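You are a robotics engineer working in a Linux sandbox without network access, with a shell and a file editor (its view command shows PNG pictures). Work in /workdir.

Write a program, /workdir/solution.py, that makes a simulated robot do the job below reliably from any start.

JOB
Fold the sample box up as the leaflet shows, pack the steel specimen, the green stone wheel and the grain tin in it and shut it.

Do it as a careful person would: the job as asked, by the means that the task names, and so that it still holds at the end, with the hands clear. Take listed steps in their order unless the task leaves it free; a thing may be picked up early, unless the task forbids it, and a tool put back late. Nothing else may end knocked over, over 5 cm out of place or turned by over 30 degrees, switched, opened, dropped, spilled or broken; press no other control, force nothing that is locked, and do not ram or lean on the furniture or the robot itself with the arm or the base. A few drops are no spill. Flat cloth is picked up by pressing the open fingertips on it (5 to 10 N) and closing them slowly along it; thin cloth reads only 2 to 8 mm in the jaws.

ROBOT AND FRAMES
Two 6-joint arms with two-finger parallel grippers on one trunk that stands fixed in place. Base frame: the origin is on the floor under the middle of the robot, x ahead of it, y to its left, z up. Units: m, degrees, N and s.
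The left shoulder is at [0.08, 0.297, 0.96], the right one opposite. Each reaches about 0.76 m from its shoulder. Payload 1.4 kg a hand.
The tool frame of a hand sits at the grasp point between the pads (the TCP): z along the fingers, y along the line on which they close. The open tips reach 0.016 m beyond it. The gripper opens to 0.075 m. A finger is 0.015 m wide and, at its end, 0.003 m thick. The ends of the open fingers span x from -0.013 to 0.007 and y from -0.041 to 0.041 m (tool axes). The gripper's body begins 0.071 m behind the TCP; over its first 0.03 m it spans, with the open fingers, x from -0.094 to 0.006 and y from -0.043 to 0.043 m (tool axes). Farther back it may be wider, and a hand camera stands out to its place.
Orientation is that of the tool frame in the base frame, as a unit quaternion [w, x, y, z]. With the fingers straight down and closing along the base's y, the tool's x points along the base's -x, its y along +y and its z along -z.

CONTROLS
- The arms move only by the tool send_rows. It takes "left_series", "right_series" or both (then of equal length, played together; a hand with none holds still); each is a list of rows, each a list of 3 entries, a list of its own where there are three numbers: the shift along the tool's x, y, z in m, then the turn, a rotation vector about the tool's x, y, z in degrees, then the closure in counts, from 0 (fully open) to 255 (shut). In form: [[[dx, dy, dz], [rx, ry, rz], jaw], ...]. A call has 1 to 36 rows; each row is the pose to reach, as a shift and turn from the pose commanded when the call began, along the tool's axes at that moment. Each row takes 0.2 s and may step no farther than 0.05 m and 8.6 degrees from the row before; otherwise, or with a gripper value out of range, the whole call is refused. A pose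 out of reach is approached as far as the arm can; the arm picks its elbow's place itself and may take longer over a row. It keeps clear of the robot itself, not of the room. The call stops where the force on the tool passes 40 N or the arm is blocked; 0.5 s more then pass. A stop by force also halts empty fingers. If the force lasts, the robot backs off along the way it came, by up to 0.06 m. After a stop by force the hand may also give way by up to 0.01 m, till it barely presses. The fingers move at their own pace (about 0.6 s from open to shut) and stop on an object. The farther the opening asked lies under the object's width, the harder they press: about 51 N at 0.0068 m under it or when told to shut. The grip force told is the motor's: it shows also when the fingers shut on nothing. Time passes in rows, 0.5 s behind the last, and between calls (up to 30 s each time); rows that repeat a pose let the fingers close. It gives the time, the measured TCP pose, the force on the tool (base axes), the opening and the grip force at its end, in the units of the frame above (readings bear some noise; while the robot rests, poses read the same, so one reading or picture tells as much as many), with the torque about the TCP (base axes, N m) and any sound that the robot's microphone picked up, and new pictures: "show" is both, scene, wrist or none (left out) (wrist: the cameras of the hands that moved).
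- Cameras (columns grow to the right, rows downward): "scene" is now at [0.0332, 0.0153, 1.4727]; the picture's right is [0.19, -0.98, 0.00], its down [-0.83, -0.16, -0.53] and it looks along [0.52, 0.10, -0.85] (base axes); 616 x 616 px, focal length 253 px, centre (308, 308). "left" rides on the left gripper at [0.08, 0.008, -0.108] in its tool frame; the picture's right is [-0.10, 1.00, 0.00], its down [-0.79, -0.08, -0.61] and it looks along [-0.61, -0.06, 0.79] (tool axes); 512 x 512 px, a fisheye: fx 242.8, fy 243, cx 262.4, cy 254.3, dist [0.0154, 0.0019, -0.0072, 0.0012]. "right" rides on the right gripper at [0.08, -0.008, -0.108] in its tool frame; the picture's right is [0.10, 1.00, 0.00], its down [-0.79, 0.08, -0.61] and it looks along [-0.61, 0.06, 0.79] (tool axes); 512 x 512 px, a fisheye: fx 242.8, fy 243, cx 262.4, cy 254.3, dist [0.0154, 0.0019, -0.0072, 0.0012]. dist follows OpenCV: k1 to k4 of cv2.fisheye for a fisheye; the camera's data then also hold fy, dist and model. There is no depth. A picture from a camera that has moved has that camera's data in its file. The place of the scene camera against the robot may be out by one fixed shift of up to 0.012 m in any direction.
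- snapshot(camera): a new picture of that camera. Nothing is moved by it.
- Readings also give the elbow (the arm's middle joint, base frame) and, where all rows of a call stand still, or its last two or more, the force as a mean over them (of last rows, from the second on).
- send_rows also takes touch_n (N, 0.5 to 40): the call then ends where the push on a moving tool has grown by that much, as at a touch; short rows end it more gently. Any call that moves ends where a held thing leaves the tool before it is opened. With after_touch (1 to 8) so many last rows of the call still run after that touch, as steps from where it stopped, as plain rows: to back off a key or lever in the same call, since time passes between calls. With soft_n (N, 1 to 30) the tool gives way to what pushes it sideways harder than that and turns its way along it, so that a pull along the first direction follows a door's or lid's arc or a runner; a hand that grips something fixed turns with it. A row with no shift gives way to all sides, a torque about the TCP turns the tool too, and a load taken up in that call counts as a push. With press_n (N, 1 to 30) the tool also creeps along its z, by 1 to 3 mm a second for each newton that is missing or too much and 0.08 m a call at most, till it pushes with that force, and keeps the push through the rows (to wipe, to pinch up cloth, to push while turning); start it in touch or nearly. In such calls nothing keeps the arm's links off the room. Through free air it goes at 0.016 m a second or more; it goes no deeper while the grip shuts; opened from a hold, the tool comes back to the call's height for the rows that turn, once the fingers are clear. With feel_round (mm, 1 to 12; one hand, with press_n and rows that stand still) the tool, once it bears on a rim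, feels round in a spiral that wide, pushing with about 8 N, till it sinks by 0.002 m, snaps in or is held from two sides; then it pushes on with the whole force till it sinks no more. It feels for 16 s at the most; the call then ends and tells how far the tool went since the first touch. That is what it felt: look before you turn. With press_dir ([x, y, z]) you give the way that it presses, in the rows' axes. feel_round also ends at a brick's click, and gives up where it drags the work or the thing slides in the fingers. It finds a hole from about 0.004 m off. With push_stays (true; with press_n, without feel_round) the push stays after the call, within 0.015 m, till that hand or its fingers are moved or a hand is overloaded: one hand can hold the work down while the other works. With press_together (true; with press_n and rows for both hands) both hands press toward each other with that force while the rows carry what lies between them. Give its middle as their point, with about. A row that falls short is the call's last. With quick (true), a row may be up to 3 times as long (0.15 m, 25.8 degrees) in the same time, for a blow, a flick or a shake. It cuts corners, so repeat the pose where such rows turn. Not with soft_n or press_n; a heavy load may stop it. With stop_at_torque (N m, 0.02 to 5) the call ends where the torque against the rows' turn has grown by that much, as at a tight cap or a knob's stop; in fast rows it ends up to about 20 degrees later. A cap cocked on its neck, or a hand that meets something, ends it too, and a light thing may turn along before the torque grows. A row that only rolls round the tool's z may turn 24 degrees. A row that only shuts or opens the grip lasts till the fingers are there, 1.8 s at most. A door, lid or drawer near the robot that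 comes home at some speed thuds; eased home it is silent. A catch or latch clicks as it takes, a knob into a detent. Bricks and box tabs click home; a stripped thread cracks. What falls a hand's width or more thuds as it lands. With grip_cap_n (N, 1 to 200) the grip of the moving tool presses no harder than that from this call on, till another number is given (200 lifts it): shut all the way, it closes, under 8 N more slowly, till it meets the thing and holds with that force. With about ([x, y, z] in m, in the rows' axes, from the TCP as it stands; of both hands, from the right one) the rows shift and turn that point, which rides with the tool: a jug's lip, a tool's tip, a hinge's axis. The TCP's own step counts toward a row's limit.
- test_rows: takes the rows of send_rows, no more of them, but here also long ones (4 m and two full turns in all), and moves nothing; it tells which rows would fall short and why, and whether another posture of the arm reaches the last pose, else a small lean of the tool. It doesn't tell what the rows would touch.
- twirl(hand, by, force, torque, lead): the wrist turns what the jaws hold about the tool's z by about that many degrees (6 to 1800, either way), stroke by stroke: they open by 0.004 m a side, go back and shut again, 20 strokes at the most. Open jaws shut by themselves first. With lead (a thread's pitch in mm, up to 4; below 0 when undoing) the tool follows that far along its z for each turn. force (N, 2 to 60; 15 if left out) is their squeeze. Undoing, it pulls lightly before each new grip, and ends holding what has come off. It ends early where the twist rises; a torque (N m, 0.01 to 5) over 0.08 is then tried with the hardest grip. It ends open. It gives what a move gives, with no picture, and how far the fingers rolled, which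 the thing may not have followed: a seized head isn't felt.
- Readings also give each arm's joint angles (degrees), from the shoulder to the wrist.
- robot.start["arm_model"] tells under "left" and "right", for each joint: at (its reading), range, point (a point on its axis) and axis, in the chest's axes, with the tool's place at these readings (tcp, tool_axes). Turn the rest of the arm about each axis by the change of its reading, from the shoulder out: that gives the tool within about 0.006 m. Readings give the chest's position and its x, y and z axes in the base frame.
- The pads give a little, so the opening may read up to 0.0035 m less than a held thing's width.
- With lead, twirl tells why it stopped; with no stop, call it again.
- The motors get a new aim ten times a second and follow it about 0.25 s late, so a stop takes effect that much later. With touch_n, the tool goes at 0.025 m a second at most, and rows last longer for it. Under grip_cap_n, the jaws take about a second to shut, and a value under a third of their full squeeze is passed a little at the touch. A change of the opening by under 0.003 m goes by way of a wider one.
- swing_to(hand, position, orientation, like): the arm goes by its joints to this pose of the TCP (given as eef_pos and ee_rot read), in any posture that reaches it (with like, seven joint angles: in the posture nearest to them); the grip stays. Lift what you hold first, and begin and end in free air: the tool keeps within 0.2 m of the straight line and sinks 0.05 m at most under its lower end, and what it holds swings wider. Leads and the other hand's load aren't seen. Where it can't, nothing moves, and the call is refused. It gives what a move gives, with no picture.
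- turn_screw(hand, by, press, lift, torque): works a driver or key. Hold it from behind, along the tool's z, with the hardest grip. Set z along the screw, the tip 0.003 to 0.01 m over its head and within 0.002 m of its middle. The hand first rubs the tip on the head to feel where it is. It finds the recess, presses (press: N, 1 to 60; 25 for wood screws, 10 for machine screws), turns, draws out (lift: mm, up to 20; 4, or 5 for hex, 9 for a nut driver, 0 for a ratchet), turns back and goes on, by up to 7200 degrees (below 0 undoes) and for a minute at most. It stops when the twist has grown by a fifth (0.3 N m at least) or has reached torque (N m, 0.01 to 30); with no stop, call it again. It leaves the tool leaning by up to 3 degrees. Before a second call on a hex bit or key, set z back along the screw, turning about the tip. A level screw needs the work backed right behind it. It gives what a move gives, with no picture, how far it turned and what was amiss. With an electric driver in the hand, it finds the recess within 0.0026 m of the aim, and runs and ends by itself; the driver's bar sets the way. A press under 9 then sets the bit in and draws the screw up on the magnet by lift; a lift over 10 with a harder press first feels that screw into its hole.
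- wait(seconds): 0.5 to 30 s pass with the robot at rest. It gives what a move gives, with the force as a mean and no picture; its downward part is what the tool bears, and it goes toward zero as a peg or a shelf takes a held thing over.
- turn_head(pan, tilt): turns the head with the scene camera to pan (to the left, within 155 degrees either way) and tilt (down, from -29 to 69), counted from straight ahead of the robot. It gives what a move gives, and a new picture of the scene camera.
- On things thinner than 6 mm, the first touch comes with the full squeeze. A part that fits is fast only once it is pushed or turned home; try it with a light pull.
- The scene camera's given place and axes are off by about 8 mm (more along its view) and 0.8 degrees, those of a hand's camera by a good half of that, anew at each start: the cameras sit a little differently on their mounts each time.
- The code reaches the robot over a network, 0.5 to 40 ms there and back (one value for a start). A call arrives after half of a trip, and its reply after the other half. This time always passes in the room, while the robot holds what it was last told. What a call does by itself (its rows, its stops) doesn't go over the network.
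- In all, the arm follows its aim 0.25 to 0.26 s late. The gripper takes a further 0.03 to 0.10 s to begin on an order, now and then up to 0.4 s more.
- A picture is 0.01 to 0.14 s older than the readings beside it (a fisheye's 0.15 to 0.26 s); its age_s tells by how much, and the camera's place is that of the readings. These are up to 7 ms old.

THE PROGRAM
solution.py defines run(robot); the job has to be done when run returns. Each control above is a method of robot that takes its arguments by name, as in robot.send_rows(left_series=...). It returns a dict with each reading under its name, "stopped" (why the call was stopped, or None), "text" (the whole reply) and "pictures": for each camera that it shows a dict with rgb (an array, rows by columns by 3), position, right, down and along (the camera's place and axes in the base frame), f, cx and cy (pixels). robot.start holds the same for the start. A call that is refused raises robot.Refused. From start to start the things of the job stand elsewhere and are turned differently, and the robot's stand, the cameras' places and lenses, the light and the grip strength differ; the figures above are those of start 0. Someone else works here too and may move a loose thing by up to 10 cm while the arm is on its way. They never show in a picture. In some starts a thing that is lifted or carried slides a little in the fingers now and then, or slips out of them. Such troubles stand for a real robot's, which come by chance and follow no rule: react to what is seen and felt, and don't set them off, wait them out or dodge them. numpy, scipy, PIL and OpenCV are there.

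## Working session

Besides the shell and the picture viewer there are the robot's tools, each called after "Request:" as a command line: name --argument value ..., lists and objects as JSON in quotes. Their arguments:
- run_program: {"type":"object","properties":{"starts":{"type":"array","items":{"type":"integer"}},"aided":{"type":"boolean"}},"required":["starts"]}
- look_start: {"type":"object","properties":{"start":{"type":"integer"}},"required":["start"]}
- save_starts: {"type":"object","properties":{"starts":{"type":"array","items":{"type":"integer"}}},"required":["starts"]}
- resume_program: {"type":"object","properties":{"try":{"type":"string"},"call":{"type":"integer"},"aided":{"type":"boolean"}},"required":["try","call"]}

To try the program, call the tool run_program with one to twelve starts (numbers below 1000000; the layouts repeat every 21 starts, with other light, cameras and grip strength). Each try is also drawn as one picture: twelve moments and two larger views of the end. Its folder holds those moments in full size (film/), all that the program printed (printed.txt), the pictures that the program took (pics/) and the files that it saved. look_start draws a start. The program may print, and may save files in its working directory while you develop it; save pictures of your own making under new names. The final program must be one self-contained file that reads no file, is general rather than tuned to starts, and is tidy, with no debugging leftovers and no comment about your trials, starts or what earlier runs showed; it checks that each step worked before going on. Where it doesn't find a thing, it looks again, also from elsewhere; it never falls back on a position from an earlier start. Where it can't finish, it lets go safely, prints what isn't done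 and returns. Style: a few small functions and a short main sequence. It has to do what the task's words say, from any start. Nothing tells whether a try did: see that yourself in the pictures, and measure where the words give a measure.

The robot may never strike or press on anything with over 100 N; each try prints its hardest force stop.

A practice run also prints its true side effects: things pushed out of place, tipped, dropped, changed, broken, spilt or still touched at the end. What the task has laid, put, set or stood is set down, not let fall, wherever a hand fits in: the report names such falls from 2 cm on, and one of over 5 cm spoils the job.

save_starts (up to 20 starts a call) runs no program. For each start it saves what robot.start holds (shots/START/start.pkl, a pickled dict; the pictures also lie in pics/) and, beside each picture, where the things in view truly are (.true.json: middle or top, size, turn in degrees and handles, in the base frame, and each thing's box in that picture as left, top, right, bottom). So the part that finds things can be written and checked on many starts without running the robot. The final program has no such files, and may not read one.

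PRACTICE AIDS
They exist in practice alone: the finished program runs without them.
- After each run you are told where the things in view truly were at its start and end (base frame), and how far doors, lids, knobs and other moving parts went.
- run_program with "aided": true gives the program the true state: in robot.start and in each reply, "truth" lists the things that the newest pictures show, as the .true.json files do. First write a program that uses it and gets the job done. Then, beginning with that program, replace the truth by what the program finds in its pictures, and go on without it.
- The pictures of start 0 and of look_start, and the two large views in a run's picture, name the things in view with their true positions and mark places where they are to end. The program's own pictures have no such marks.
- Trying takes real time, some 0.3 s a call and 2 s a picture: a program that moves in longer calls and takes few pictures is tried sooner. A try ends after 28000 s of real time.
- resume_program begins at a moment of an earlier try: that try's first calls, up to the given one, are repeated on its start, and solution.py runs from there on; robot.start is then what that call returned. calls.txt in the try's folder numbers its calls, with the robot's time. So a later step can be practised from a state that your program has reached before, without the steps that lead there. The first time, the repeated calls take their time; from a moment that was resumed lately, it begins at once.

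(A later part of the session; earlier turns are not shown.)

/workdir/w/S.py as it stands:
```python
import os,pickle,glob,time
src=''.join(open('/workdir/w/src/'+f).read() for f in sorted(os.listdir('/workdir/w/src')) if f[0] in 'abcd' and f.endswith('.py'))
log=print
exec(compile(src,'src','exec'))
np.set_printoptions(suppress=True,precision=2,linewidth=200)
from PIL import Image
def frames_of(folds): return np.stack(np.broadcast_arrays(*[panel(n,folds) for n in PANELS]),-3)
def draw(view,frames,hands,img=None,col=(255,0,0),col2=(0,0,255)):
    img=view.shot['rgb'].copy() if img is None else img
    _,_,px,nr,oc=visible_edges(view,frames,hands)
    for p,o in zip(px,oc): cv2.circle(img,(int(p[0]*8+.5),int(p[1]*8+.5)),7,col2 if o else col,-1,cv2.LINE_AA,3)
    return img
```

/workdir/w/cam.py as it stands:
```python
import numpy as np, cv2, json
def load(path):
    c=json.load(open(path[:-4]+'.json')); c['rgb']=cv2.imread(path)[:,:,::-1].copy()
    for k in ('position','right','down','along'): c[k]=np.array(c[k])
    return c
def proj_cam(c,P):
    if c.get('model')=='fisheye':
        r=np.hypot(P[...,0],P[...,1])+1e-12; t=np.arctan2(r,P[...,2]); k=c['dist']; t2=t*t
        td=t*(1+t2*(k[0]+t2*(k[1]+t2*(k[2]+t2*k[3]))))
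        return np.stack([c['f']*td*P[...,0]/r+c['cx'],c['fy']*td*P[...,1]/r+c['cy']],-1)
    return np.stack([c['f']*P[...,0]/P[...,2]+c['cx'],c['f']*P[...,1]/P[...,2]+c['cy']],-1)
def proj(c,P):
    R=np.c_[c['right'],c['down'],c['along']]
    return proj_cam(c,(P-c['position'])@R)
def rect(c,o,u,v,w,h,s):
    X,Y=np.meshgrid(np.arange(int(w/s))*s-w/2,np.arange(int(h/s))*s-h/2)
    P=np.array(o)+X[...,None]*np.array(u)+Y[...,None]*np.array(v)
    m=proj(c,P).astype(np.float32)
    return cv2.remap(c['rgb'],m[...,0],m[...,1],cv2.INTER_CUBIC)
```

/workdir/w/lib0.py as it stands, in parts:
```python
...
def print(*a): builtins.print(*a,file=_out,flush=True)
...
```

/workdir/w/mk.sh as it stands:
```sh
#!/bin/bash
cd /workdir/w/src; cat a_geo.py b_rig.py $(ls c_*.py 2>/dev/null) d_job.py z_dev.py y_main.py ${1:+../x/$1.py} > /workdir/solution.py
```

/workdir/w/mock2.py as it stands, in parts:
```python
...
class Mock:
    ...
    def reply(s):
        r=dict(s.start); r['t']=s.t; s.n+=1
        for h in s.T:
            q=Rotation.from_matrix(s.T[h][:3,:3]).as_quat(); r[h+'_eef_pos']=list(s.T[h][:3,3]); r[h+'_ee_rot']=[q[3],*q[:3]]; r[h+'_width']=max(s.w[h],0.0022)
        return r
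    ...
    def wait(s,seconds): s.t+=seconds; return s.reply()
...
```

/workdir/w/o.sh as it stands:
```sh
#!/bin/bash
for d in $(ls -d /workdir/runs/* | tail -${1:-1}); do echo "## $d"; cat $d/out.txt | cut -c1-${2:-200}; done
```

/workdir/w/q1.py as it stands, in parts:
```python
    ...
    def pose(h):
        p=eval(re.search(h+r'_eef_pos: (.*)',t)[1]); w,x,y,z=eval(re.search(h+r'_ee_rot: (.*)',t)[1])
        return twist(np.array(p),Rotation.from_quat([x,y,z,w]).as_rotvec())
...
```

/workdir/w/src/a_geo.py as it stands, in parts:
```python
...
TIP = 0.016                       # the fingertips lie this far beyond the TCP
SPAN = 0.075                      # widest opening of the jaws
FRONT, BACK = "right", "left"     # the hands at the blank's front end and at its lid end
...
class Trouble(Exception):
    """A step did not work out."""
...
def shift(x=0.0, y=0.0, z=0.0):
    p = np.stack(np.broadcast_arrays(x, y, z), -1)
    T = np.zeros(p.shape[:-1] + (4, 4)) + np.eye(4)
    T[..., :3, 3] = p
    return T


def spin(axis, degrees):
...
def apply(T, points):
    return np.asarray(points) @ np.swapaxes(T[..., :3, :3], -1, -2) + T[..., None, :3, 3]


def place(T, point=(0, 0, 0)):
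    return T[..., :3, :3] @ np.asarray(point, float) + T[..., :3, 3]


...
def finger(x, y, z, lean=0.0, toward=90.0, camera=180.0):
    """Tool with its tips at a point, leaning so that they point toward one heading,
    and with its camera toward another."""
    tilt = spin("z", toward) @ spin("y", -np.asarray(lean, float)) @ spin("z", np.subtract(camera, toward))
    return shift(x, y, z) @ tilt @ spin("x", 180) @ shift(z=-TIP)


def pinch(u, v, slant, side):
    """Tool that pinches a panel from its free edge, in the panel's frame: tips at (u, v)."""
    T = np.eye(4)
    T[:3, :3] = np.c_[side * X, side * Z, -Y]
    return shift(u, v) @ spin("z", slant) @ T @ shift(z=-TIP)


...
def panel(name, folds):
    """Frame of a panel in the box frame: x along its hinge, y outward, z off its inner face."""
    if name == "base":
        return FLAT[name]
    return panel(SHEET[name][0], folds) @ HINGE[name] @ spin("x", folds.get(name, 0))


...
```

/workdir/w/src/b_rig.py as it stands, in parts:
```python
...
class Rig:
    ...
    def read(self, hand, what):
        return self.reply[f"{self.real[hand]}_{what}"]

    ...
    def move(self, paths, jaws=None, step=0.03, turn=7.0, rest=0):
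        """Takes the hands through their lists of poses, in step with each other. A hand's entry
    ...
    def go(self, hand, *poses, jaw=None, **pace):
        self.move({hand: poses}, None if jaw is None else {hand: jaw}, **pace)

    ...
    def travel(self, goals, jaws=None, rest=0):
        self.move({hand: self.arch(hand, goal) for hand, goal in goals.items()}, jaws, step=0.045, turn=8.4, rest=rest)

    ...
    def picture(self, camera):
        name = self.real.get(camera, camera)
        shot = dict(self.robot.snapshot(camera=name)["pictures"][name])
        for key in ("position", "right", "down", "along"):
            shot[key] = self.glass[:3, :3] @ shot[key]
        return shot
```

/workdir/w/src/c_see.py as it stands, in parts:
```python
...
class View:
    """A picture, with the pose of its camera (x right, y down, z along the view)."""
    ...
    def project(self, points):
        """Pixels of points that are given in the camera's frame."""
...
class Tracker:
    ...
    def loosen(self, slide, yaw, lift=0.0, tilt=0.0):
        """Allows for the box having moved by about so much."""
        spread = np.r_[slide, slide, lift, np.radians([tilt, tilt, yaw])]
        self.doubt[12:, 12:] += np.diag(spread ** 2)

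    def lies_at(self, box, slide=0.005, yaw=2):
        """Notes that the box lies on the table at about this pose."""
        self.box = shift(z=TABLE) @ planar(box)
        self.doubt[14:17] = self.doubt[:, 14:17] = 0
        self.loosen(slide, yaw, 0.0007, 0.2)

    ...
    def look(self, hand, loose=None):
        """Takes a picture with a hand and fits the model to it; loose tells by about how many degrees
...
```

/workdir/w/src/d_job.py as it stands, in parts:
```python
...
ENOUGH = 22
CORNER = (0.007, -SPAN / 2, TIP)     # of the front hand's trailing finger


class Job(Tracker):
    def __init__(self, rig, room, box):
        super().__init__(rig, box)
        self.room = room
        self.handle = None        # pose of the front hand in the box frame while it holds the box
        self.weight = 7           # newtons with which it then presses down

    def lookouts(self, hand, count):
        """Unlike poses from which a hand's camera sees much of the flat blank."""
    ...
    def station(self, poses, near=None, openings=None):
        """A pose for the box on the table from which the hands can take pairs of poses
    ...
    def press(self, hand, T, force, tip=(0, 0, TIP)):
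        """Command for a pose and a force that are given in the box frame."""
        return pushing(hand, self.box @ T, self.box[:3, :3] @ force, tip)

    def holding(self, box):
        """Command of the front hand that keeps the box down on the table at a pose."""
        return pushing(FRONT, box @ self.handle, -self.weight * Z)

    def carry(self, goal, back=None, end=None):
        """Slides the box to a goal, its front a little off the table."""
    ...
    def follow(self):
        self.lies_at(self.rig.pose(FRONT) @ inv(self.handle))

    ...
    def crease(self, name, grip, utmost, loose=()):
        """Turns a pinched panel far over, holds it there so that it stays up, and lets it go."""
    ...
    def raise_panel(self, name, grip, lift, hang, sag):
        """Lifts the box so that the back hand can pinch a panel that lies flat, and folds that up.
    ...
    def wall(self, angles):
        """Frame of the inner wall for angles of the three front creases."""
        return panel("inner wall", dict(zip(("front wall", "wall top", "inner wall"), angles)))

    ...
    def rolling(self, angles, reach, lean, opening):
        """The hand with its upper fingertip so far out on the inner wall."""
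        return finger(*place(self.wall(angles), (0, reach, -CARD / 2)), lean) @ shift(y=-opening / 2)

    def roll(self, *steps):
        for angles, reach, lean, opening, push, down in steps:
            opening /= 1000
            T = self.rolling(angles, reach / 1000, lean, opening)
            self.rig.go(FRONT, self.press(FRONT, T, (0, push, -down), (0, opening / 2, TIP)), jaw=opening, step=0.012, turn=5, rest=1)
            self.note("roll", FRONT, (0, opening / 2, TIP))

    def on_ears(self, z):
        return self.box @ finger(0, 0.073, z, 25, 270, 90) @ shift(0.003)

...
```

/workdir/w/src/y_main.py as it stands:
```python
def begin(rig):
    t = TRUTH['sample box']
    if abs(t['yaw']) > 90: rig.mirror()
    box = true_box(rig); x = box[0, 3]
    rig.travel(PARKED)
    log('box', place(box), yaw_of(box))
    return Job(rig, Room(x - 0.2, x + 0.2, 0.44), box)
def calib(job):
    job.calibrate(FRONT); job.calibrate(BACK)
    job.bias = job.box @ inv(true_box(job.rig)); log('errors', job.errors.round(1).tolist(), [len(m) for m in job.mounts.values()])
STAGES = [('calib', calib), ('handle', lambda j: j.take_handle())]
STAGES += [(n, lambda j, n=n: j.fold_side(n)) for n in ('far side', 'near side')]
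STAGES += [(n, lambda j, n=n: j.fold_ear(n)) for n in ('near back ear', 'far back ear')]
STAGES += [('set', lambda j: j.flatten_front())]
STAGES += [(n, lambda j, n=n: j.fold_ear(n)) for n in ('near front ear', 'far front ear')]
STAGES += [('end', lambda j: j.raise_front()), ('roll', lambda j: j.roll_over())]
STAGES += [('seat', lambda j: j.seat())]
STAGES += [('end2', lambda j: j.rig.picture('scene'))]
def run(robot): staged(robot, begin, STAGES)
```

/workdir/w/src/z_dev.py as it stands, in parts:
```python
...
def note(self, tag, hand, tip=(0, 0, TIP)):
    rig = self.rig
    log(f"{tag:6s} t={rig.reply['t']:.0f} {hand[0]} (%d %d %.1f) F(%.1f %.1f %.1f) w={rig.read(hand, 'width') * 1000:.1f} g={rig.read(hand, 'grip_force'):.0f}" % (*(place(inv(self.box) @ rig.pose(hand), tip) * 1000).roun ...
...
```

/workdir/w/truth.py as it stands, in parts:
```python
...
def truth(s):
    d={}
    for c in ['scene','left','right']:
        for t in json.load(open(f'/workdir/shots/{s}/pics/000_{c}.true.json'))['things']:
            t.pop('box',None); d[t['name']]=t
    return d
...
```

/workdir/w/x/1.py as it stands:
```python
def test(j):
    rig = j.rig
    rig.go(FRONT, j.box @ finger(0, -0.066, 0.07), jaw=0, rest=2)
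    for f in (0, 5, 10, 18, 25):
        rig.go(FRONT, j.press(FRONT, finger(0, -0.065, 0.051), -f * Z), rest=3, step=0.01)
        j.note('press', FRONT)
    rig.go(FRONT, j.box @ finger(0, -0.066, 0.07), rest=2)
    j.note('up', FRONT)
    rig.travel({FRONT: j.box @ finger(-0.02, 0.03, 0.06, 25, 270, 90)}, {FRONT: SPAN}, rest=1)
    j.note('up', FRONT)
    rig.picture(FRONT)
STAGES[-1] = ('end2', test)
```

```bash
cd /workdir/w; python - <<'E'
s=open('src/d_job.py').read()
i=s.index("    def on_ears(self, z):")
s=s[:i]+'''    def on_ears(self, y, z, down=0):
        return self.press(BACK, finger(0, y, z, 28, 270, 90) @ shift(0.003), -down * Z)

    def square_sides(self):
        """The back hand presses on the tips of both back ears and draws them together."""
        rig = self.rig
        rig.go(BACK, self.hold, shift(z=0.09) @ self.hold)
        rig.travel({BACK: self.on_ears(0.073, 0.075)}, {BACK: SPAN})
        rig.go(BACK, self.on_ears(0.073, 0.05), self.on_ears(0.073, 0.047, 3), step=0.012)
        self.note("ears", BACK)
        rig.go(BACK, self.on_ears(0.069, 0.045, 6), self.on_ears(0.064, 0.042, 10), jaw=(0.069, 0.063), rest=2)
        self.note("drawn", BACK)

    def roll_over(self):
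        rig = self.rig
        rig.go(FRONT, self.box @ shift(z=0.02) @ self.rolling((32, 1, 14), 0.035, 76, 0.025) @ shift(z=-0.05), rest=1)
        self.loosen(0.002, 1)
        self.look(FRONT, {"front wall": 5, "wall top": 2, "inner wall": 6})
        F, I = self.folds["front wall"], self.folds["inner wall"]
        rig.go(FRONT, self.box @ self.rolling((F, 1, I), 0.018, 76, 0.02) @ shift(z=-0.04), jaw=0.02)
        self.roll(((F, 1, I), 18, 76, 20, 0, 0), ((52, 4, I + 3), 18, 76, 30, 2.1, -0.7), ((72, 5, I + 4), 18, 76, 40, 3, 0.2),
                  ((90, 6, I + 5), 18, 74, 46, 4, 1.5), ((90, 22, I + 14), 18, 68, 46, 7, 6), ((90, 45, I + 13), 18, 58, 43, 3.5, 7),
                  ((87, 50, I + 11), 18, 54, 42, 0, 6))
        self.square_sides()
        self.roll(((89, 70, I + 11), 18, 50, 42, 0, 7), ((90, 92, I + 10), 22, 42, 42, 2, 6))
        rig.go(BACK, self.on_ears(0.06, 0.045, 4), self.on_ears(0.06, 0.06), step=0.012)
        rig.travel({BACK: shift(z=0.02) @ self.on_ears(0.16, 0.09)}, {BACK: SPAN})
        self.note("alone", FRONT)
        self.roll(((90, 90, 35), 30, 22, 46, 1, 6), ((90, 90, 50), 42, 6, 46, 1, 4))

    def on_wall(self, z, opening, down=0):
        return self.press(FRONT, finger(0, WALL + max(opening - 0.008, 0) / 2, z), -down * Z)

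    def take_wall(self):
        """Pinches the double front wall, which is the box's handle from now on."""
        rig = self.rig
        self.handle, self.weight = finger(0, WALL, 0.022), 6
        rig.go(FRONT, self.box @ shift(z=0.045) @ self.handle, jaw=0.04, rest=1)
        rig.go(FRONT, self.box @ self.handle)
        rig.go(FRONT, self.box @ self.handle, jaw=0, rest=3)
        self.note("wall", FRONT)
        if not 0.006 < rig.read(FRONT, "width") < 0.011:
            raise Trouble("the front wall is not in the fingers")
        self.handle = shift(z=place(inv(self.box) @ rig.pose(FRONT), (0, 0, TIP))[2] - 0.022) @ self.handle
        self.follow()

    def seat(self):
        """Squeezes the inner wall home at its foot, and presses its tabs into their slots."""
        rig = self.rig
        rig.go(FRONT, self.on_wall(0.006, 0.036, 3), jaw=0.044, rest=2)
        self.note("deep", FRONT)
        rig.go(FRONT, self.on_wall(0.007, 0.02), self.on_wall(0.007, 0), jaw=(0.02, 0), rest=3)
        self.note("shut", FRONT)
        if rig.read(FRONT, "width") > 0.011:
            raise Trouble("the inner wall does not go home")
        self.lies_at(rig.pose(FRONT) @ inv(finger(0, WALL, 0)))
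        self.folds.update(TRAY)
        above = self.on_wall(0.062, 0)
        rig.go(FRONT, self.on_wall(0.008, 0), self.on_wall(0.008, 0), above, jaw=0.025)
        rig.go(FRONT, above, jaw=0, rest=1)
        rig.go(FRONT, self.on_wall(0.051, 0.012), self.on_wall(0.049, 0.012, 20), step=0.012, rest=2)
        self.note("press", FRONT)
        rig.go(FRONT, above)
        self.take_wall()

    def fold_lid_part(self, name):
        grip = {"far wing": pinch(0.022, 0.018, 30, -1), "near wing": pinch(-0.022, 0.018, -30, 1),
                "flap": pinch(-0.025, 0.022, 10, -1)}[name]
        self.raise_panel(name, grip, tipped(14), tipped(14), {"back wall": -5.5, "lid": -3})
        self.crease(name, grip, 152)

    def on_lid(self, back, lid, reach, lean):
        """The back hand's fingertips on the outside of the lid."""
        return finger(*place(panel("lid", {"back wall": back, "lid": lid}), (0, reach, -0.004)), lean, 270)

    def shut(self):
        rig = self.rig
        under = finger(0, 0.215, 0.022, 68, 270)
        rise = [(25, 5, 0.09, 68), (45, 7, 0.08, 66), (68, 8, 0.07, 62), (91, 10, 0.07, 56), (91, 32, 0.08, 48)]
        fall = [(91, 50, 0.085, 42), (91, 68, 0.09, 36)]
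        tuck = [finger(0, y, z, 68) for y, z in ((-0.095, 0.074), (-0.055, 0.074), (-0.06, 0.057))]
        goal = self.station([(tipped(16) @ self.handle, shift(y=y) @ under) for y in (0, 0.07)]
                            + [(self.handle, self.on_lid(*p)) for p in rise]
                            + [(T, self.on_lid(*fall[-1])) for T in tuck] + [(None, self.on_lid(90, 90, 0.115, 30))])
        self.carry(goal, goal @ shift(0, 0.08, 0.07) @ under, goal @ tipped(16) @ self.handle)
        rig.go(BACK, self.box @ shift(y=0.08) @ under, self.box @ under, jaw=0)
        self.note("under", BACK)
        def push(back, lid, reach, lean, force=None):
            normal = panel("lid", {"back wall": back, "lid": lid})[:3, 2]
            return self.press(BACK, self.on_lid(back, lid, reach, lean), normal * (force or 0.18 / reach))
        rig.move({FRONT: [self.holding(self.box)], BACK: [push(*rise[0], 1.5)]}, step=0.012, turn=4)
        self.note("down", BACK)
        for p in rise[1:]:
            rig.go(BACK, push(*p))
            self.note("rise", BACK)
        rig.go(FRONT, self.box @ self.handle, jaw=0.03, rest=2)
        rig.go(FRONT, self.box @ finger(0, WALL - 0.005, 0.07, 15), self.box @ tuck[0], jaw=(0.03, 0))
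        self.note("free", FRONT)
        for p in fall:
            rig.go(BACK, push(*p), rest=1)
            self.note("fall", BACK)
        rig.picture(FRONT)
        rig.go(FRONT, self.press(FRONT, tuck[1], 2.5 * Y), step=0.015, rest=1)
        self.note("tuck", FRONT)
        rig.move({FRONT: [self.press(FRONT, tuck[2], 2.5 * Y)], BACK: [push(91, 79, 0.1, 34, 3)]}, step=0.008, rest=1)
        self.note("in", FRONT)
        rig.go(FRONT, self.box @ shift(y=-0.04) @ tuck[2])
        self.note("off", FRONT)
        rig.go(BACK, push(90, 90, 0.115, 30, 6), step=0.012, rest=2)
        self.note("home", BACK)
        rig.wait(4)
        rig.go(BACK, push(90, 90, 0.115, 30, 0.1), self.box @ shift(z=0.06) @ self.on_lid(90, 90, 0.115, 30), step=0.012)
        self.note("left", BACK)
        rig.wait(10)
        self.note("later", BACK)
'''
s=s.replace('''CORNER = (''','''WALL = -0.0682                       # middle of the finished front wall
TRAY = {"front wall": 89.5, "wall top": 86, "inner wall": 93.5, "far side": 89, "near side": 89,
        "far front ear": 90, "near front ear": 90}
CORNER = (''').replace('''class Job(Tracker):''','''def tipped(angle):
    """The tray tipped forward on the foot of its front wall."""
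    return shift(y=-0.073) @ spin("x", angle) @ shift(y=0.073)


class Job(Tracker):''')
open('src/d_job.py','w').write(s)
s=open('src/y_main.py').read()
s=s.replace("STAGES += [('end2'","STAGES += [(n, lambda j, n=n: j.fold_lid_part(n)) for n in ('far wing', 'near wing', 'flap')]\nSTAGES += [('shut', lambda j: j.shut())]\nSTAGES += [('end2'")
open('src/y_main.py','w').write(s)
E
sed -i 's/max(s.w\[h\],0.0022)/max(s.w[h],0.008)/' mock2.py; ./mk.sh; python mock2.py 18 | tail -32
```

```text
station [0.32 0.02] 21.0 slack 23.0
station [0.38 0.02] 7.0 slack 25.0
==== near side (call 54)
station [ 0.425 -0.01 ] 7.0 slack 28.0
station [ 0.335 -0.07 ] 14.0 slack 21.0
==== near back ear (call 65)
station [ 0.365 -0.01 ] -14.0 slack 24.0
==== far back ear (call 77)
station [ 0.335 -0.01 ] -7.0 slack 24.0
==== set (call 89)
==== near front ear (call 90)
station [ 0.38 -0.01] -7.0 slack 20.0
==== far front ear (call 102)
station [0.305 0.08 ] -0.0 slack 20.0
==== end (call 114)
station [0.35 0.05] -7.0 slack 23.0
hold 30 330 210 slack 19.0
==== roll (call 126)
==== seat (call 146)
==== far wing (call 155)
station [0.35 0.02] 28.0 slack 24.0
station [ 0.425 -0.16 ] 14.0 slack 24.0
==== near wing (call 166)
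station [ 0.425 -0.16 ] 7.0 slack 34.0
station [ 0.425 -0.16 ] 21.0 slack 23.0
==== flap (call 177)
station [ 0.41 -0.16] 14.0 slack 27.0
station [ 0.365 -0.07 ] -21.0 slack 25.0
==== shut (call 188)
station [ 0.365 -0.07 ] -0.0 slack 20.0
==== end2 (call 207)
mock time 350 calls 208
```

Request:
resume_program --try "053_start18" --call 140 --aided true

```text
start 18: the program ran to its end; ended at 278 s after 25 calls; force stops 0; side effects: sample box is still touched; sample box front is still touched; sample box roll is still touched; sample box inner is still touched; picture: runs/060_start18/film.png
truly, at the start (base frame, m): sample box middle [0.359, 0.009, 0.741], turned 5.0 degrees; steel specimen middle [0.538, -0.221, 0.75], turned 108.0 degrees; sample box inside top [0.359, 0.011, 0.743], turned 5.0 degrees; green stone wheel middle [0.395, -0.275, 0.749], turned 56.0 degrees; grain tin middle [0.439, 0.456, 0.749], turned 141.0 degrees; sample box inner wall middle [0.372, -0.14, 0.741], turned to 0.0 degrees (shut 90.0, open 0.0); sample box lid middle [0.344, 0.195, 0.741], turned to 0.0 degrees (shut 90.0, open 0.0); sample box wall top middle [0.37, -0.113, 0.741], turned to -0.0 degrees (shut 90.0, open 0.0); sample box back wall middle [0.352, 0.105, 0.741], turned to -0.0 degrees (shut 90.0, open 0.0); sample box front wall middle [0.367, -0.086, 0.741], turned to -0.0 degrees (shut 90.0, open 0.0); sample box right lid wing middle [0.439, 0.206, 0.741], turned to 0.0 degrees (shut 90.0, open 0.0); sample box right back ear middle [0.457, 0.113, 0.741], turned to 0.0 degrees (shut 90.0, open 0.0); sample box left lid wing middle [0.249, 0.19, 0.741], turned to 0.0 degrees (shut 90.0, open 0.0); sample box lid flap middle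 [0.337, 0.281, 0.741], turned to 0.0 degrees (shut 90.0, open 0.0); sample box left front ear middle [0.262, -0.096, 0.741], turned to -0.0 degrees (shut 90.0, open 0.0); sample box left back ear middle [0.246, 0.096, 0.741], turned to 0.0 degrees (shut 90.0, open 0.0)
truly, at the end (base frame, m): sample box middle [0.356, 0.099, 0.742], turned -6.0 degrees; steel specimen middle [0.538, -0.221, 0.75], turned 108.0 degrees; sample box inside top [0.356, 0.1, 0.743], turned -6.0 degrees; green stone wheel middle [0.394, -0.276, 0.749], turned 56.0 degrees; grain tin middle [0.439, 0.456, 0.749], turned 141.0 degrees; sample box front wall middle [0.349, 0.026, 0.766], turned to 86.7 degrees (shut 90.0, open 0.0); sample box inner wall middle [0.351, 0.043, 0.782], turned to 126.9 degrees (shut 90.0, open 0.0); sample box wall top middle [0.349, 0.025, 0.794], turned to 5.3 degrees (shut 90.0, open 0.0); sample box left front ear middle [0.297, 0.036, 0.767], turned to 89.3 degrees (shut 90.0, open 0.0); sample box right front ear middle [0.402, 0.025, 0.767], turned to 89.3 degrees (shut 90.0, open 0.0); sample box left side middle [0.274, 0.107, 0.766], turned to 88.1 degrees (shut 90.0, open 0.0); sample box right side middle [0.438, 0.091, 0.766], turned to 88.1 degrees (shut 90.0, open 0.0); sample box lid middle [0.374, 0.284, 0.742], turned to 0.0 degrees (shut 90.0, open 0.0); sample box left back ear middle [0.308, 0.176, 0.766], turned to 82.5 degrees (shut 90.0, open 0.0); sample box right back ear middle [0.418, 0.165, 0.766], turned to 82.9 degrees (shut 90.0, open 0.0); sample box back wall middle [0.365, 0.194, 0.742], turned to 0.3 degrees (shut 90.0, open 0.0)
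truly, parts that move: sample box inner wall turns from 90 (shut) to 0 (open) degrees: 0 at the start, 0 to 126.9 on the way, 126.9 at the end; sample box lid turns from 90 (shut) to 0 (open) degrees: 0 at the start, -0.1 to 0 on the way, 0 at the end; sample box wall top turns from 90 (shut) to 0 (open) degrees: -0 at the start, -0 to 97.6 on the way, 5.3 at the end; sample box back wall turns from 90 (shut) to 0 (open) degrees: -0 at the start, -0.1 to 0.3 on the way, 0.3 at the end; sample box front wall turns from 90 (shut) to 0 (open) degrees: -0 at the start, -0 to 92.8 on the way, 86.7 at the end; sample box right lid wing turns from 90 (shut) to 0 (open) degrees: 0 at the start, 0 to 0 on the way, 0 at the end; sample box right back ear turns from 90 (shut) to 0 (open) degrees: 0 at the start, 0 to 83.9 on the way, 82.9 at the end; sample box left lid wing turns from 90 (shut) to 0 (open) degrees: 0 at the start, 0 to 0 on the way, 0 at the end
```

```bash
cd /workdir; w/o.sh 1
```

```text
## /workdir/runs/060_start18
==== roll (call 141)
look143 r 176/13 d(-2 -1 0|-0 -0 -1) F:31/31 T:1/1 I:14/12 box(1 2) y0 z0 t0 S=84 s=82 Ef=82 ef=82 Eb=83 eb=83 F=31 I=12 
roll   t=249 r (0 -134 42.0) F(0.3 -1.0 0.7) w=20.1 g=0 box(1 2) y0 z0 t0 
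roll   t=251 r (-1 -112 59.9) F(-1.1 -0.5 -1.7) w=30.1 g=0 box(1 2) y0 z0 t0 F=51 T=2 
roll   t=252 r (0 -90 70.0) F(-0.1 -2.2 1.2) w=39.8 g=0 box(1 2) y0 z0 t0 Ef=86 F=69 T=4 I=15 
roll   t=253 r (0 -63 74.2) F(0.8 -1.2 -0.0) w=46.0 g=0 box(1 2) y0 z0 t0 Ef=90 ef=90 F=90 
roll   t=254 r (0 -55 69.2) F(-0.1 -3.6 5.1) w=46.4 g=2 box(1 2) y0 z0 t0 Ef=106 ef=104 T=13 I=24 
roll   t=255 r (0 -49 62.8) F(0.2 -2.9 6.3) w=44.0 g=2 box(1 2) y0 z0 t0 Ef=110 T=32 I=26 
roll   t=257 r (0 -53 63.1) F(0.2 -1.4 6.4) w=42.9 g=3 box(1 2) y0 z0 t0 Ef=97 ef=96 T=30 I=24 
ears   t=264 l (0 75 43.3) F(1.2 0.6 1.5) w=75.0 g=0 box(1 2) y0 z0 t0 
drawn  t=265 l (-2 75 38.2) F(-0.1 2.8 9.5) w=61.8 g=0 box(1 2) y0 z0 t0 s=84 
roll   t=266 r (0 -49 55.7) F(0.8 -0.9 7.3) w=43.1 g=3 box(1 2) y0 z0 t0 T=53 
roll   t=268 r (1 -40 46.7) F(-1.9 -1.0 5.0) w=42.5 g=2 box(1 3) y0 z0 t0 S=87 s=87 T=75 I=28 
alone  t=271 r (1 -56 31.7) F(-0.3 -0.5 5.4) w=42.5 g=1 box(1 3) y0 z0 t0 
roll   t=273 r (1 -36 33.1) F(0.5 1.0 3.3) w=45.9 g=1 box(1 3) y0 z0 t0 S=90 s=90 Ef=92 ef=92 T=97 
roll   t=274 r (3 -29 18.3) F(-1.9 -1.2 2.9) w=45.9 g=1 box(2 -3) y0 z0 t0 I=30 
==== seat (call 162)
deep   t=277 r (2 -55 3.8) F(0.7 -0.0 2.9) w=45.9 g=19 box(1 -5) y0 z1 t0 Ef=89 ef=89 F=85 T=82 I=42 
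shut   t=278 r (-2 -66 3.9) F(0.4 -0.1 -0.2) w=35.0 g=49 box(-5 -11) y0 z1 t0 T=5 I=127 
TROUBLE the inner wall does not go home ['line 932, in seat']
```

```bash
cd /workdir/w; python - <<'E'
s=open('src/d_job.py').read()
s=s.replace("self.roll(((89, 70, I + 11), 18, 50, 42, 0, 7), ((90, 92, I + 10), 22, 42, 42, 2, 6))","self.roll(((89, 70, I + 11), 18, 50, 42, 0, 8), ((90, 92, I + 10), 21, 42, 42, 1, 8))")
s=s.replace("self.roll(((90, 90, 35), 30, 22, 46, 1, 6), ((90, 90, 50), 42, 6, 46, 1, 4))","self.roll(((90, 92, 37), 28, 25, 35, 0, 9), ((90, 92, 50), 35, 10, 31, 0, 10), ((90, 92, 60), 44, 0, 30, 0, 10))")
s=s.replace("rig.go(FRONT, self.on_wall(0.006, 0.036, 3), jaw=0.044, rest=2)","rig.go(FRONT, self.on_wall(0.006, 0.03, 8), self.on_wall(0.006, 0.03, 2), rest=1)")
open('src/d_job.py','w').write(s)
E
./mk.sh
```

```text
(no output)
```

Request:
resume_program --try "053_start18" --call 140 --aided true

```text
start 18: the program ran to its end; ended at 401 s after 90 calls; force stops 0; side effects: sample box lid is still touched; picture: runs/061_start18/film.png
truly, at the start (base frame, m): sample box middle [0.359, 0.009, 0.741], turned 5.0 degrees; steel specimen middle [0.538, -0.221, 0.75], turned 108.0 degrees; sample box inside top [0.359, 0.011, 0.743], turned 5.0 degrees; green stone wheel middle [0.395, -0.275, 0.749], turned 56.0 degrees; grain tin middle [0.439, 0.456, 0.749], turned 141.0 degrees; sample box inner wall middle [0.372, -0.14, 0.741], turned to 0.0 degrees (shut 90.0, open 0.0); sample box lid middle [0.344, 0.195, 0.741], turned to 0.0 degrees (shut 90.0, open 0.0); sample box wall top middle [0.37, -0.113, 0.741], turned to -0.0 degrees (shut 90.0, open 0.0); sample box back wall middle [0.352, 0.105, 0.741], turned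 to -0.0 degrees (shut 90.0, open 0.0); sample box front wall middle [0.367, -0.086, 0.741], turned to -0.0 degrees (shut 90.0, open 0.0); sample box right lid wing middle [0.439, 0.206, 0.741], turned to 0.0 degrees (shut 90.0, open 0.0); sample box right back ear middle [0.457, 0.113, 0.741], turned to 0.0 degrees (shut 90.0, open 0.0); sample box left lid wing middle [0.249, 0.19, 0.741], turned to 0.0 degrees (shut 90.0, open 0.0); sample box lid flap middle [0.337, 0.281, 0.741], turned to 0.0 degrees (shut 90.0, open 0.0); sample box left front ear middle [0.262, -0.096, 0.741], turned to -0.0 degrees (shut 90.0, open 0.0); sample box left back ear middle [0.246, 0.096, 0.741], turned to 0.0 degrees (shut 90.0, open 0.0)
truly, at the end (base frame, m): sample box middle [0.375, -0.304, 0.741], turned 0.0 degrees; steel specimen middle [0.544, -0.24, 0.75], turned 105.0 degrees; sample box inside top [0.375, -0.303, 0.743], turned 0.0 degrees; green stone wheel middle [0.395, -0.403, 0.749], turned 64.0 degrees; grain tin middle [0.439, 0.456, 0.749], turned 141.0 degrees; sample box lid flap middle [0.374, -0.118, 0.882], turned to 88.3 degrees (shut 90.0, open 0.0); sample box lid middle [0.374, -0.15, 0.82], turned to 8.8 degrees (shut 90.0, open 0.0); sample box back wall middle [0.374, -0.214, 0.756], turned to 38.3 degrees (shut 90.0, open 0.0); sample box right lid wing middle [0.451, -0.16, 0.835], turned to 88.3 degrees (shut 90.0, open 0.0); sample box right back ear middle [0.429, -0.233, 0.766], turned to 84.5 degrees (shut 90.0, open 0.0); sample box left back ear middle [0.319, -0.234, 0.766], turned to 84.5 degrees (shut 90.0, open 0.0); sample box left lid wing middle [0.295, -0.161, 0.835], turned to 84.5 degrees (shut 90.0, open 0.0); sample box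 right side middle [0.457, -0.304, 0.766], turned to 88.9 degrees (shut 90.0, open 0.0); sample box left side middle [0.293, -0.305, 0.766], turned to 88.9 degrees (shut 90.0, open 0.0); sample box inner wall middle [0.375, -0.369, 0.767], turned to 96.6 degrees (shut 90.0, open 0.0); sample box wall top middle [0.375, -0.373, 0.79], turned to 82.4 degrees (shut 90.0, open 0.0)
truly, parts that move: sample box inner wall turns from 90 (shut) to 0 (open) degrees: 0 at the start, 0 to 109.1 on the way, 96.6 at the end; sample box lid turns from 90 (shut) to 0 (open) degrees: 0 at the start, -7.9 to 24.8 on the way, 8.8 at the end; sample box wall top turns from 90 (shut) to 0 (open) degrees: -0 at the start, -0 to 98.4 on the way, 82.4 at the end; sample box back wall turns from 90 (shut) to 0 (open) degrees: -0 at the start, -6.3 to 90.5 on the way, 38.3 at the end; sample box front wall turns from 90 (shut) to 0 (open) degrees: -0 at the start, -0 to 93 on the way, 89.4 at the end; sample box right lid wing turns from 90 (shut) to 0 (open) degrees: 0 at the start, 0 to 153.1 on the way, 88.3 at the end; sample box right back ear turns from 90 (shut) to 0 (open) degrees: 0 at the start, 0 to 86.9 on the way, 84.5 at the end; sample box left lid wing turns from 90 (shut) to 0 (open) degrees: 0 at the start, 0 to 149.8 on the way, 84.5 at the end
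```

```bash
cd /workdir; w/o.sh 1 | tail -n +10
```

```text
roll   t=257 r (0 -53 63.0) F(0.1 -1.2 6.3) w=42.9 g=3 box(1 2) y0 z0 t0 Ef=103 ef=100 I=24 
ears   t=264 l (-1 76 43.7) F(-0.4 0.5 2.2) w=74.9 g=0 box(1 2) y0 z0 t0 
drawn  t=265 l (-2 75 38.7) F(-0.0 1.8 9.2) w=61.9 g=0 box(1 2) y0 z0 t0 
roll   t=266 r (0 -49 53.2) F(0.3 1.1 6.7) w=43.4 g=3 box(1 2) y0 z0 t0 s=85 Ef=98 ef=96 T=60 
roll   t=268 r (0 -47 47.4) F(-1.2 -1.8 8.7) w=43.0 g=2 box(1 2) y0 z0 t0 S=87 T=72 I=28 
alone  t=271 r (0 -62 30.8) F(-0.4 -3.3 8.2) w=43.0 g=2 box(1 2) y0 z0 t0 s=88 T=79 
roll   t=272 r (0 -43 27.8) F(-0.2 1.3 4.8) w=35.3 g=2 box(1 2) y0 z0 t0 S=90 Ef=91 ef=91 T=98 I=39 
roll   t=274 r (-1 -55 3.4) F(-0.4 -0.3 3.5) w=31.1 g=1 box(0 -14) y0 z0 t0 I=55 
roll   t=275 r (0 -56 1.8) F(0.2 -0.2 7.8) w=30.6 g=4 box(0 -15) y0 z0 t0 F=90 
==== seat (call 163)
deep   t=278 r (-1 -68 3.6) F(0.1 -1.8 1.4) w=30.4 g=4 box(0 -12) y0 z0 t0 
shut   t=279 r (-1 -67 4.9) F(-0.6 0.7 0.3) w=8.3 g=50 box(-4 1) y1 z1 t0 T=71 I=109 
   SOUND heard: click, click ['heard']
press  t=284 r (0 -69 47.2) F(-0.6 -1.5 18.5) w=0.0 g=35 box(-2 -1) y1 z0 t0 T=84 I=96 
wall   t=288 r (0 -67 25.4) F(0.5 0.9 0.7) w=8.8 g=50 box(-2 0) y1 z1 t0 
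==== far wing (call 173)
station [0.35 0.08] 35.0 slack 24.0
station [ 0.425 -0.16 ] 14.0 slack 24.0
look176 l 280/11 d(-5 1 -5|-3 1 0) I:94/98 B:-3/-0 lid:-3/-3 box(1 -4) y0 z16 t12 lid=-3 
gape   t=297 l (84 165 -5.0) F(-0.5 0.7 0.4) w=69.7 g=0 box(2 -3) y0 z16 t12 B=-4 
pinch  t=298 l (80 169 5.6) F(-0.1 1.4 -0.1) w=2.3 g=50 box(-1 -7) y2 z14 t11 B=-6 lid=-5 W=53 
down   t=301 l (79 178 23.7) F(-1.6 2.6 4.1) w=1.9 g=50 box(3 10) y3 z2 t2 B=-0 lid=-3 W=74 
stop   t=304 l (64 167 12.3) F(-0.8 1.1 2.3) w=1.9 g=50 box(8 2) y-1 z1 t0 lid=-0 flap=1 W=153 
held   t=309 l (63 166 12.1) F(0.3 1.9 1.7) w=1.9 g=50 box(8 2) y-1 z0 t0 
free   t=314 l (81 189 58.5) F(-0.2 -0.6 -1.1) w=25.1 g=0 box(8 1) y0 z0 t0 B=1 W=88 
look184 l 242/54 d(3 3 0|0 0 -0) I:94/98 W:88/88 box(0 -2) y1 z0 t0 
==== near wing (call 185)
station [ 0.428 -0.156] 14.0 slack 21.0
station [ 0.425 -0.16 ] 21.0 slack 23.0
look188 l 322/14 d(1 0 1|-1 -0 2) I:94/98 B:-1/1 lid:-1/-1 box(0 -5) y-1 z21 t13 
gape   t=320 l (-83 164 -0.8) F(-0.3 0.9 0.2) w=70.2 g=0 box(0 -5) y-1 z21 t13 B=-1 
pinch  t=322 l (-85 165 10.2) F(-0.8 0.3 0.2) w=2.0 g=50 box(-3 -5) y-2 z20 t13 B=-4 lid=-3 w=53 
down   t=323 l (-75 164 24.5) F(-1.1 -0.4 2.8) w=2.0 g=50 box(0 -1) y-2 z3 t2 B=2 lid=-8 w=72 
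stop   t=326 l (-60 160 10.1) F(-2.1 1.0 1.2) w=2.0 g=50 box(-2 -3) y0 z1 t1 B=-1 lid=-1 w=150 
held   t=332 l (-60 160 9.9) F(-0.5 0.6 0.9) w=2.0 g=50 box(-2 -3) y0 z1 t1 
free   t=336 l (-82 187 62.4) F(0.4 -1.6 0.0) w=25.0 g=0 box(-2 -3) y0 z1 t1 lid=0 w=84 
look196 l 255/12 d(0 -1 0|0 -0 0) I:93/98 w:84/84 box(0 -2) y0 z1 t1 
==== flap (call 197)
station [ 0.425 -0.16 ] 14.0 slack 24.0
station [ 0.365 -0.07 ] -21.0 slack 25.0
look200 l 428/20 d(1 0 -2|-1 -0 1) I:94/98 B:-2/-1 lid:0/-0 box(0 -4) y0 z21 t13 
gape   t=344 l (-25 263 -3.7) F(-1.3 1.0 -0.2) w=69.3 g=0 box(0 -4) y0 z21 t13 
pinch  t=345 l (-24 261 15.8) F(0.1 0.7 0.4) w=2.3 g=50 box(1 -6) y0 z20 t12 lid=2 flap=54 
down   t=347 l (-26 254 25.3) F(-2.0 -0.2 1.0) w=2.2 g=50 box(1 -4) y0 z1 t0 lid=4 flap=69 
stop   t=350 l (-28 231 9.6) F(0.8 -1.5 -0.1) w=2.2 g=50 box(1 -3) y0 z1 t0 lid=0 flap=151 
held   t=356 l (-28 231 9.3) F(0.1 0.6 0.1) w=2.2 g=50 box(0 -4) y0 z0 t0 
free   t=360 l (-36 256 66.6) F(1.7 -0.2 -1.4) w=24.9 g=0 box(1 -2) y0 z1 t0 flap=84 
look208 l 419/2 d(-1 1 0|-0 -0 -0) I:94/98 flap:84/84 box(2 -1) y0 z1 t0 
==== shut (call 209)
station [ 0.365 -0.07 ] -0.0 slack 20.0
under  t=366 l (0 213 19.5) F(0.5 0.6 -0.3) w=0.0 g=37 box(0 -2) y0 z19 t15 
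down   t=367 l (0 195 62.7) F(1.2 0.8 -1.5) w=0.0 g=37 box(0 -1) y-1 z3 t2 lid=12 
rise   t=368 l (2 157 98.4) F(0.8 1.2 -1.4) w=0.0 g=37 box(0 -2) y-1 z3 t2 
rise   t=369 l (1 110 115.2) F(0.2 1.3 -0.6) w=0.0 g=38 box(0 -2) y-1 z3 t2 B=62 lid=10 
rise   t=370 l (1 60 119.0) F(-1.1 1.1 -0.2) w=0.0 g=38 box(0 -3) y-1 z2 t1 B=87 lid=9 
rise   t=371 l (1 34 113.6) F(0.7 1.8 0.1) w=0.0 g=37 box(0 -3) y-1 z2 t2 B=90 lid=25 
free   t=375 r (-1 -95 74.0) F(-1.9 1.0 0.4) w=0.0 g=39 box(-1 -117) y0 z0 t0 Eb=86 eb=86 B=51 lid=8 
fall   t=376 l (-1 8 102.1) F(-0.7 0.5 0.0) w=0.0 g=37 box(-1 -119) y0 z1 t0 B=56 lid=10 
fall   t=377 l (1 -9 84.6) F(-0.0 1.5 1.7) w=0.0 g=37 box(0 -127) y0 z0 t0 lid=12 
tuck   t=379 r (-2 -50 75.5) F(-0.0 0.2 0.0) w=0.0 g=39 box(0 -127) y0 z0 t0 
in     t=380 r (-3 -54 62.1) F(-0.4 1.0 0.7) w=0.0 g=38 box(-1 -174) y0 z0 t0 B=45 flap=90 
off    t=381 r (-1 -98 60.2) F(-1.1 0.1 0.3) w=0.0 g=38 box(-1 -175) y0 z0 t0 
home   t=382 l (-7 -21 26.0) F(-0.9 1.1 0.2) w=0.0 g=37 box(-7 -233) y0 z1 t0 Eb=83 eb=83 B=31 lid=6 
left   t=389 l (0 -40 105.4) F(0.3 -0.6 -0.7) w=0.0 g=37 box(-6 -233) y-1 z0 t0 B=38 lid=9 
later  t=400 l (0 -40 105.8) F(0.2 0.4 -0.4) w=0.0 g=37 box(-6 -233) y-1 z0 t0 
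==== end2 (call 229)
```

```bash
cd /workdir/w; cat tab.py truth.py | head -60; ls ../shots/0 ../shots/0/pics; python -c "
import pickle
s=pickle.load(open('../shots/0/start.pkl','rb')); print({k:(v if k not in ('pictures','text','arm_model') else '..') for k,v in s.items()}); print({k:v for k,v in s['pictures']['scene'].items() if k!='rgb'})"; cat ../shots/0/pics/*scene.true.json | head -c 1500
```

```text
import sys; sys.path.insert(0,'/workdir/w')
from cam import *
ims=[]
for s in range(20):
    c=load(f'/workdir/shots/{s}/pics/000_scene.png')
    im=rect(c,[0.45,0.05,0.74],[0,-1,0],[-1,0,0],1.28,0.96,0.004)[:,:,::-1].copy()
    for x in np.arange(0,0.9,0.1):
        r=int((0.45-x+0.48)/0.004); cv2.line(im,(0,r),(8,r),(0,255,255),1); cv2.line(im,(312,r),(320,r),(0,255,255),1)
        if s%4==0: cv2.putText(im,f'{x:.1f}',(10,r+3),0,0.3,(0,255,255))
    cv2.putText(im,str(s),(280,15),0,0.5,(0,0,255),2); ims.append(im)
cv2.imwrite('/workdir/w/a.png',np.vstack([np.hstack(ims[i*4:i*4+4]) for i in range(5)]))
import json,pickle,glob,numpy as np
def truth(s):
    d={}
    for c in ['scene','left','right']:
        for t in json.load(open(f'/workdir/shots/{s}/pics/000_{c}.true.json'))['things']:
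            t.pop('box',None); d[t['name']]=t
    return d
if __name__=='__main__':
    from collections import defaultdict
    P=defaultdict(list)
    for s in range(20):
        d=truth(s)
        b=d['sample box']
        st=pickle.load(open(f'/workdir/shots/{s}/start.pkl','rb'))
        print(s,b['centre'],b['size'],b['yaw'],[ (d[k]['centre'],d[k]['size'],d[k]['yaw']) if k in d else None for k in ['steel specimen','green stone wheel','grain tin']], st['chest position'], [k for k in d if not k.startswith('sample box') and k not in ['steel specimen','green stone wheel','grain tin']])
        y=np.radians(b['yaw']);R=np.array([[np.cos(y),-np.sin(y),0],[np.sin(y),np.cos(y),0],[0,0,1]])
        for k,t in d.items():
            if 'pivot' in t:
                P[k].append(np.r_[R.T@(np.array(t['centre'])-b['centre']),R.T@(np.array(t['pivot'])-b['centre']),R.T@t['axis'],R.T@(np.array(t.get('handles',[b['centre']])[0])-b['centre']),np.array(t['shut_open'])/1000])
    np.set_printoptions(suppress=True,precision=1,linewidth=200)
    for k,v in P.items():
        v=np.array(v)*1000; print(f'{k:32s}',len(v),v.mean(0),v.std(0)[:6].max().round(1))
../shots/0:
pics
start.pkl

../shots/0/pics:
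000_left.json
000_left.png
000_left.true.json
000_right.json
000_right.png
000_right.true.json
000_scene.json
000_scene.png
000_scene.true.json
{'stopped': None, 'text': '..', 't': 0.0, 'left_eef_pos': [0.3049, 0.2512, 0.9724], 'left_ee_rot': [0.001, 0.0, 1.0, 0.002], 'left_ft_force': [-0.8, -0.8, -0.6], 'left_ft_torque': [0.0, 0.01, -0.01], 'left_width': 0.0749, 'left_grip_force': 0.1, 'left_joint angles': [9.8, 4.6, 0.0, 101.5, 73.9, 90.2, 9.7], 'left_elbow': [0.1016, 0.2931, 1.2234], 'right_eef_pos': [0.2702, -0.0332, 0.9524], 'right_ee_rot': [-0.001, -0.002, 1.0, 0.003], 'right_ft_force': [0.5, 0.4, 0.4], 'right_ft_torque': [0.01, -0.02, 0.02], 'right_width': 0.075, 'right_grip_force': 0.1, 'right_joint angles': [46.3, 21.3, 0.0, 85.4, 73.1, 89.7, 46.1], 'right_elbow': [0.14, -0.2152, 1.2063], 'chest position': [-0.0, 0.0, 0.96], 'chest axes': [[1.0, 0.0004, 0.0], [-0.0004, 1.0, 0.0], [0.0, 0.0, 1.0]], 'head pan, tilt': [10.9, 58.1], 'pictures': '..', 'arm_model': '..'}
{'position': array([0.0332, 0.0153, 1.4727]), 'right': array([ 0.1898, -0.9818,  0.    ]), 'down': array([-0.8337, -0.1612, -0.5282]), 'along': array([ 0.5186,  0.1003, -0.8491]), 'f': 252.7, 'cx': 308.0, 'cy': 308.0, 'age_s': 0.026}
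{"time_s": 0.0, "things": [{"name": "sample box", "centre": [0.495, 0.217, 0.741], "size": [0.163, 0.143, 0.003], "yaw": 147.0, "tilt": 0, "foot_top_z": [0.74, 0.743], "box": [248, 274, 306, 326]}, {"name": "steel specimen", "centre": [0.62, -0.164, 0.75], "size": [0.055, 0.02, 0.02], "yaw": -50.0, "tilt": 0, "foot_top_z": [0.74, 0.76]}, {"name": "sample box inside", "top": [0.494, 0.215, 0.743], "size": [0.136, 0.106], "yaw": 147.0}, {"name": "green stone wheel", "centre": [0.452, -0.206, 0.749], "size": [0.05, 0.05, 0.018], "yaw": -73.0, "tilt": 0, "foot_top_z": [0.74, 0.758], "box": [391, 322, 408, 339]}, {"name": "grain tin", "centre": [0.541, 0.446, 0.749], "size": [0.048, 0.048, 0.019], "yaw": 117.0, "tilt": 0, "foot_top_z": [0.74, 0.759]}, {"name": "sample box lid flap", "centre": [0.349, -0.013, 0.741], "handles": [[0.342, -0.023, 0.741]], "moves": "turns", "axis": [-0.84, 0.54, 0.0], "pivot": [0.359, 0.004, 0.741], "now": 0.0, "shut_open": [90.0, 0.0], "box": [314, 331, 352, 368]}, {"name": "sample box right back ear", "centre": [0.355, 0.193, 0.741], "handles": [[0.347, 0.174, 0.741]], "moves": "turns", "axis": [-0.84, 0.54, 0.0], "pivot": [0.369, 0.217, 0.741], "now": 0.0, "shut_open": [90.0, 0.0], "box": [259, 327, 281, 344]}, {"name": "sample box right side", "centre": [0.406, 0.274, 0.741], "moves": "turns", "axis": [0.54, 0.84, 0.0], "pivot": [0.426, 0.261, 0.741], "now": 0.0, "shut_open": [90.0, 0.0], "box": [232, 305, 270, 336]}, {"name": "sample box right li
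```

```bash
cd /workdir/w; python tab.py; python - <<'E'
import sys; sys.path.insert(0,'/workdir/w')
from S import *
from truth import truth
rows=[]
for name in ('steel specimen','green stone wheel','grain tin'):
    ims=[]
    for s in range(20):
        st=pickle.load(open(f'/workdir/shots/{s}/start.pkl','rb')); t=truth(s).get(name); im=np.zeros((64,64,3),np.uint8)
        if t:
            v=View(st['pictures']['scene']); p=v.project(apply(inv(v.pose),[t['centre']]))[0]
            im=cv2.resize(cv2.getRectSubPix(v.shot['rgb'],(32,32),tuple(map(float,p))),None,fx=2,fy=2,interpolation=cv2.INTER_CUBIC)
        ims.append(im)
    rows.append(np.hstack(ims))
a=cv2.imread('a.png'); cv2.imwrite('a.png',np.vstack([a,np.vstack(rows)[...,::-1]]))
E
```

```text
(no output)
```

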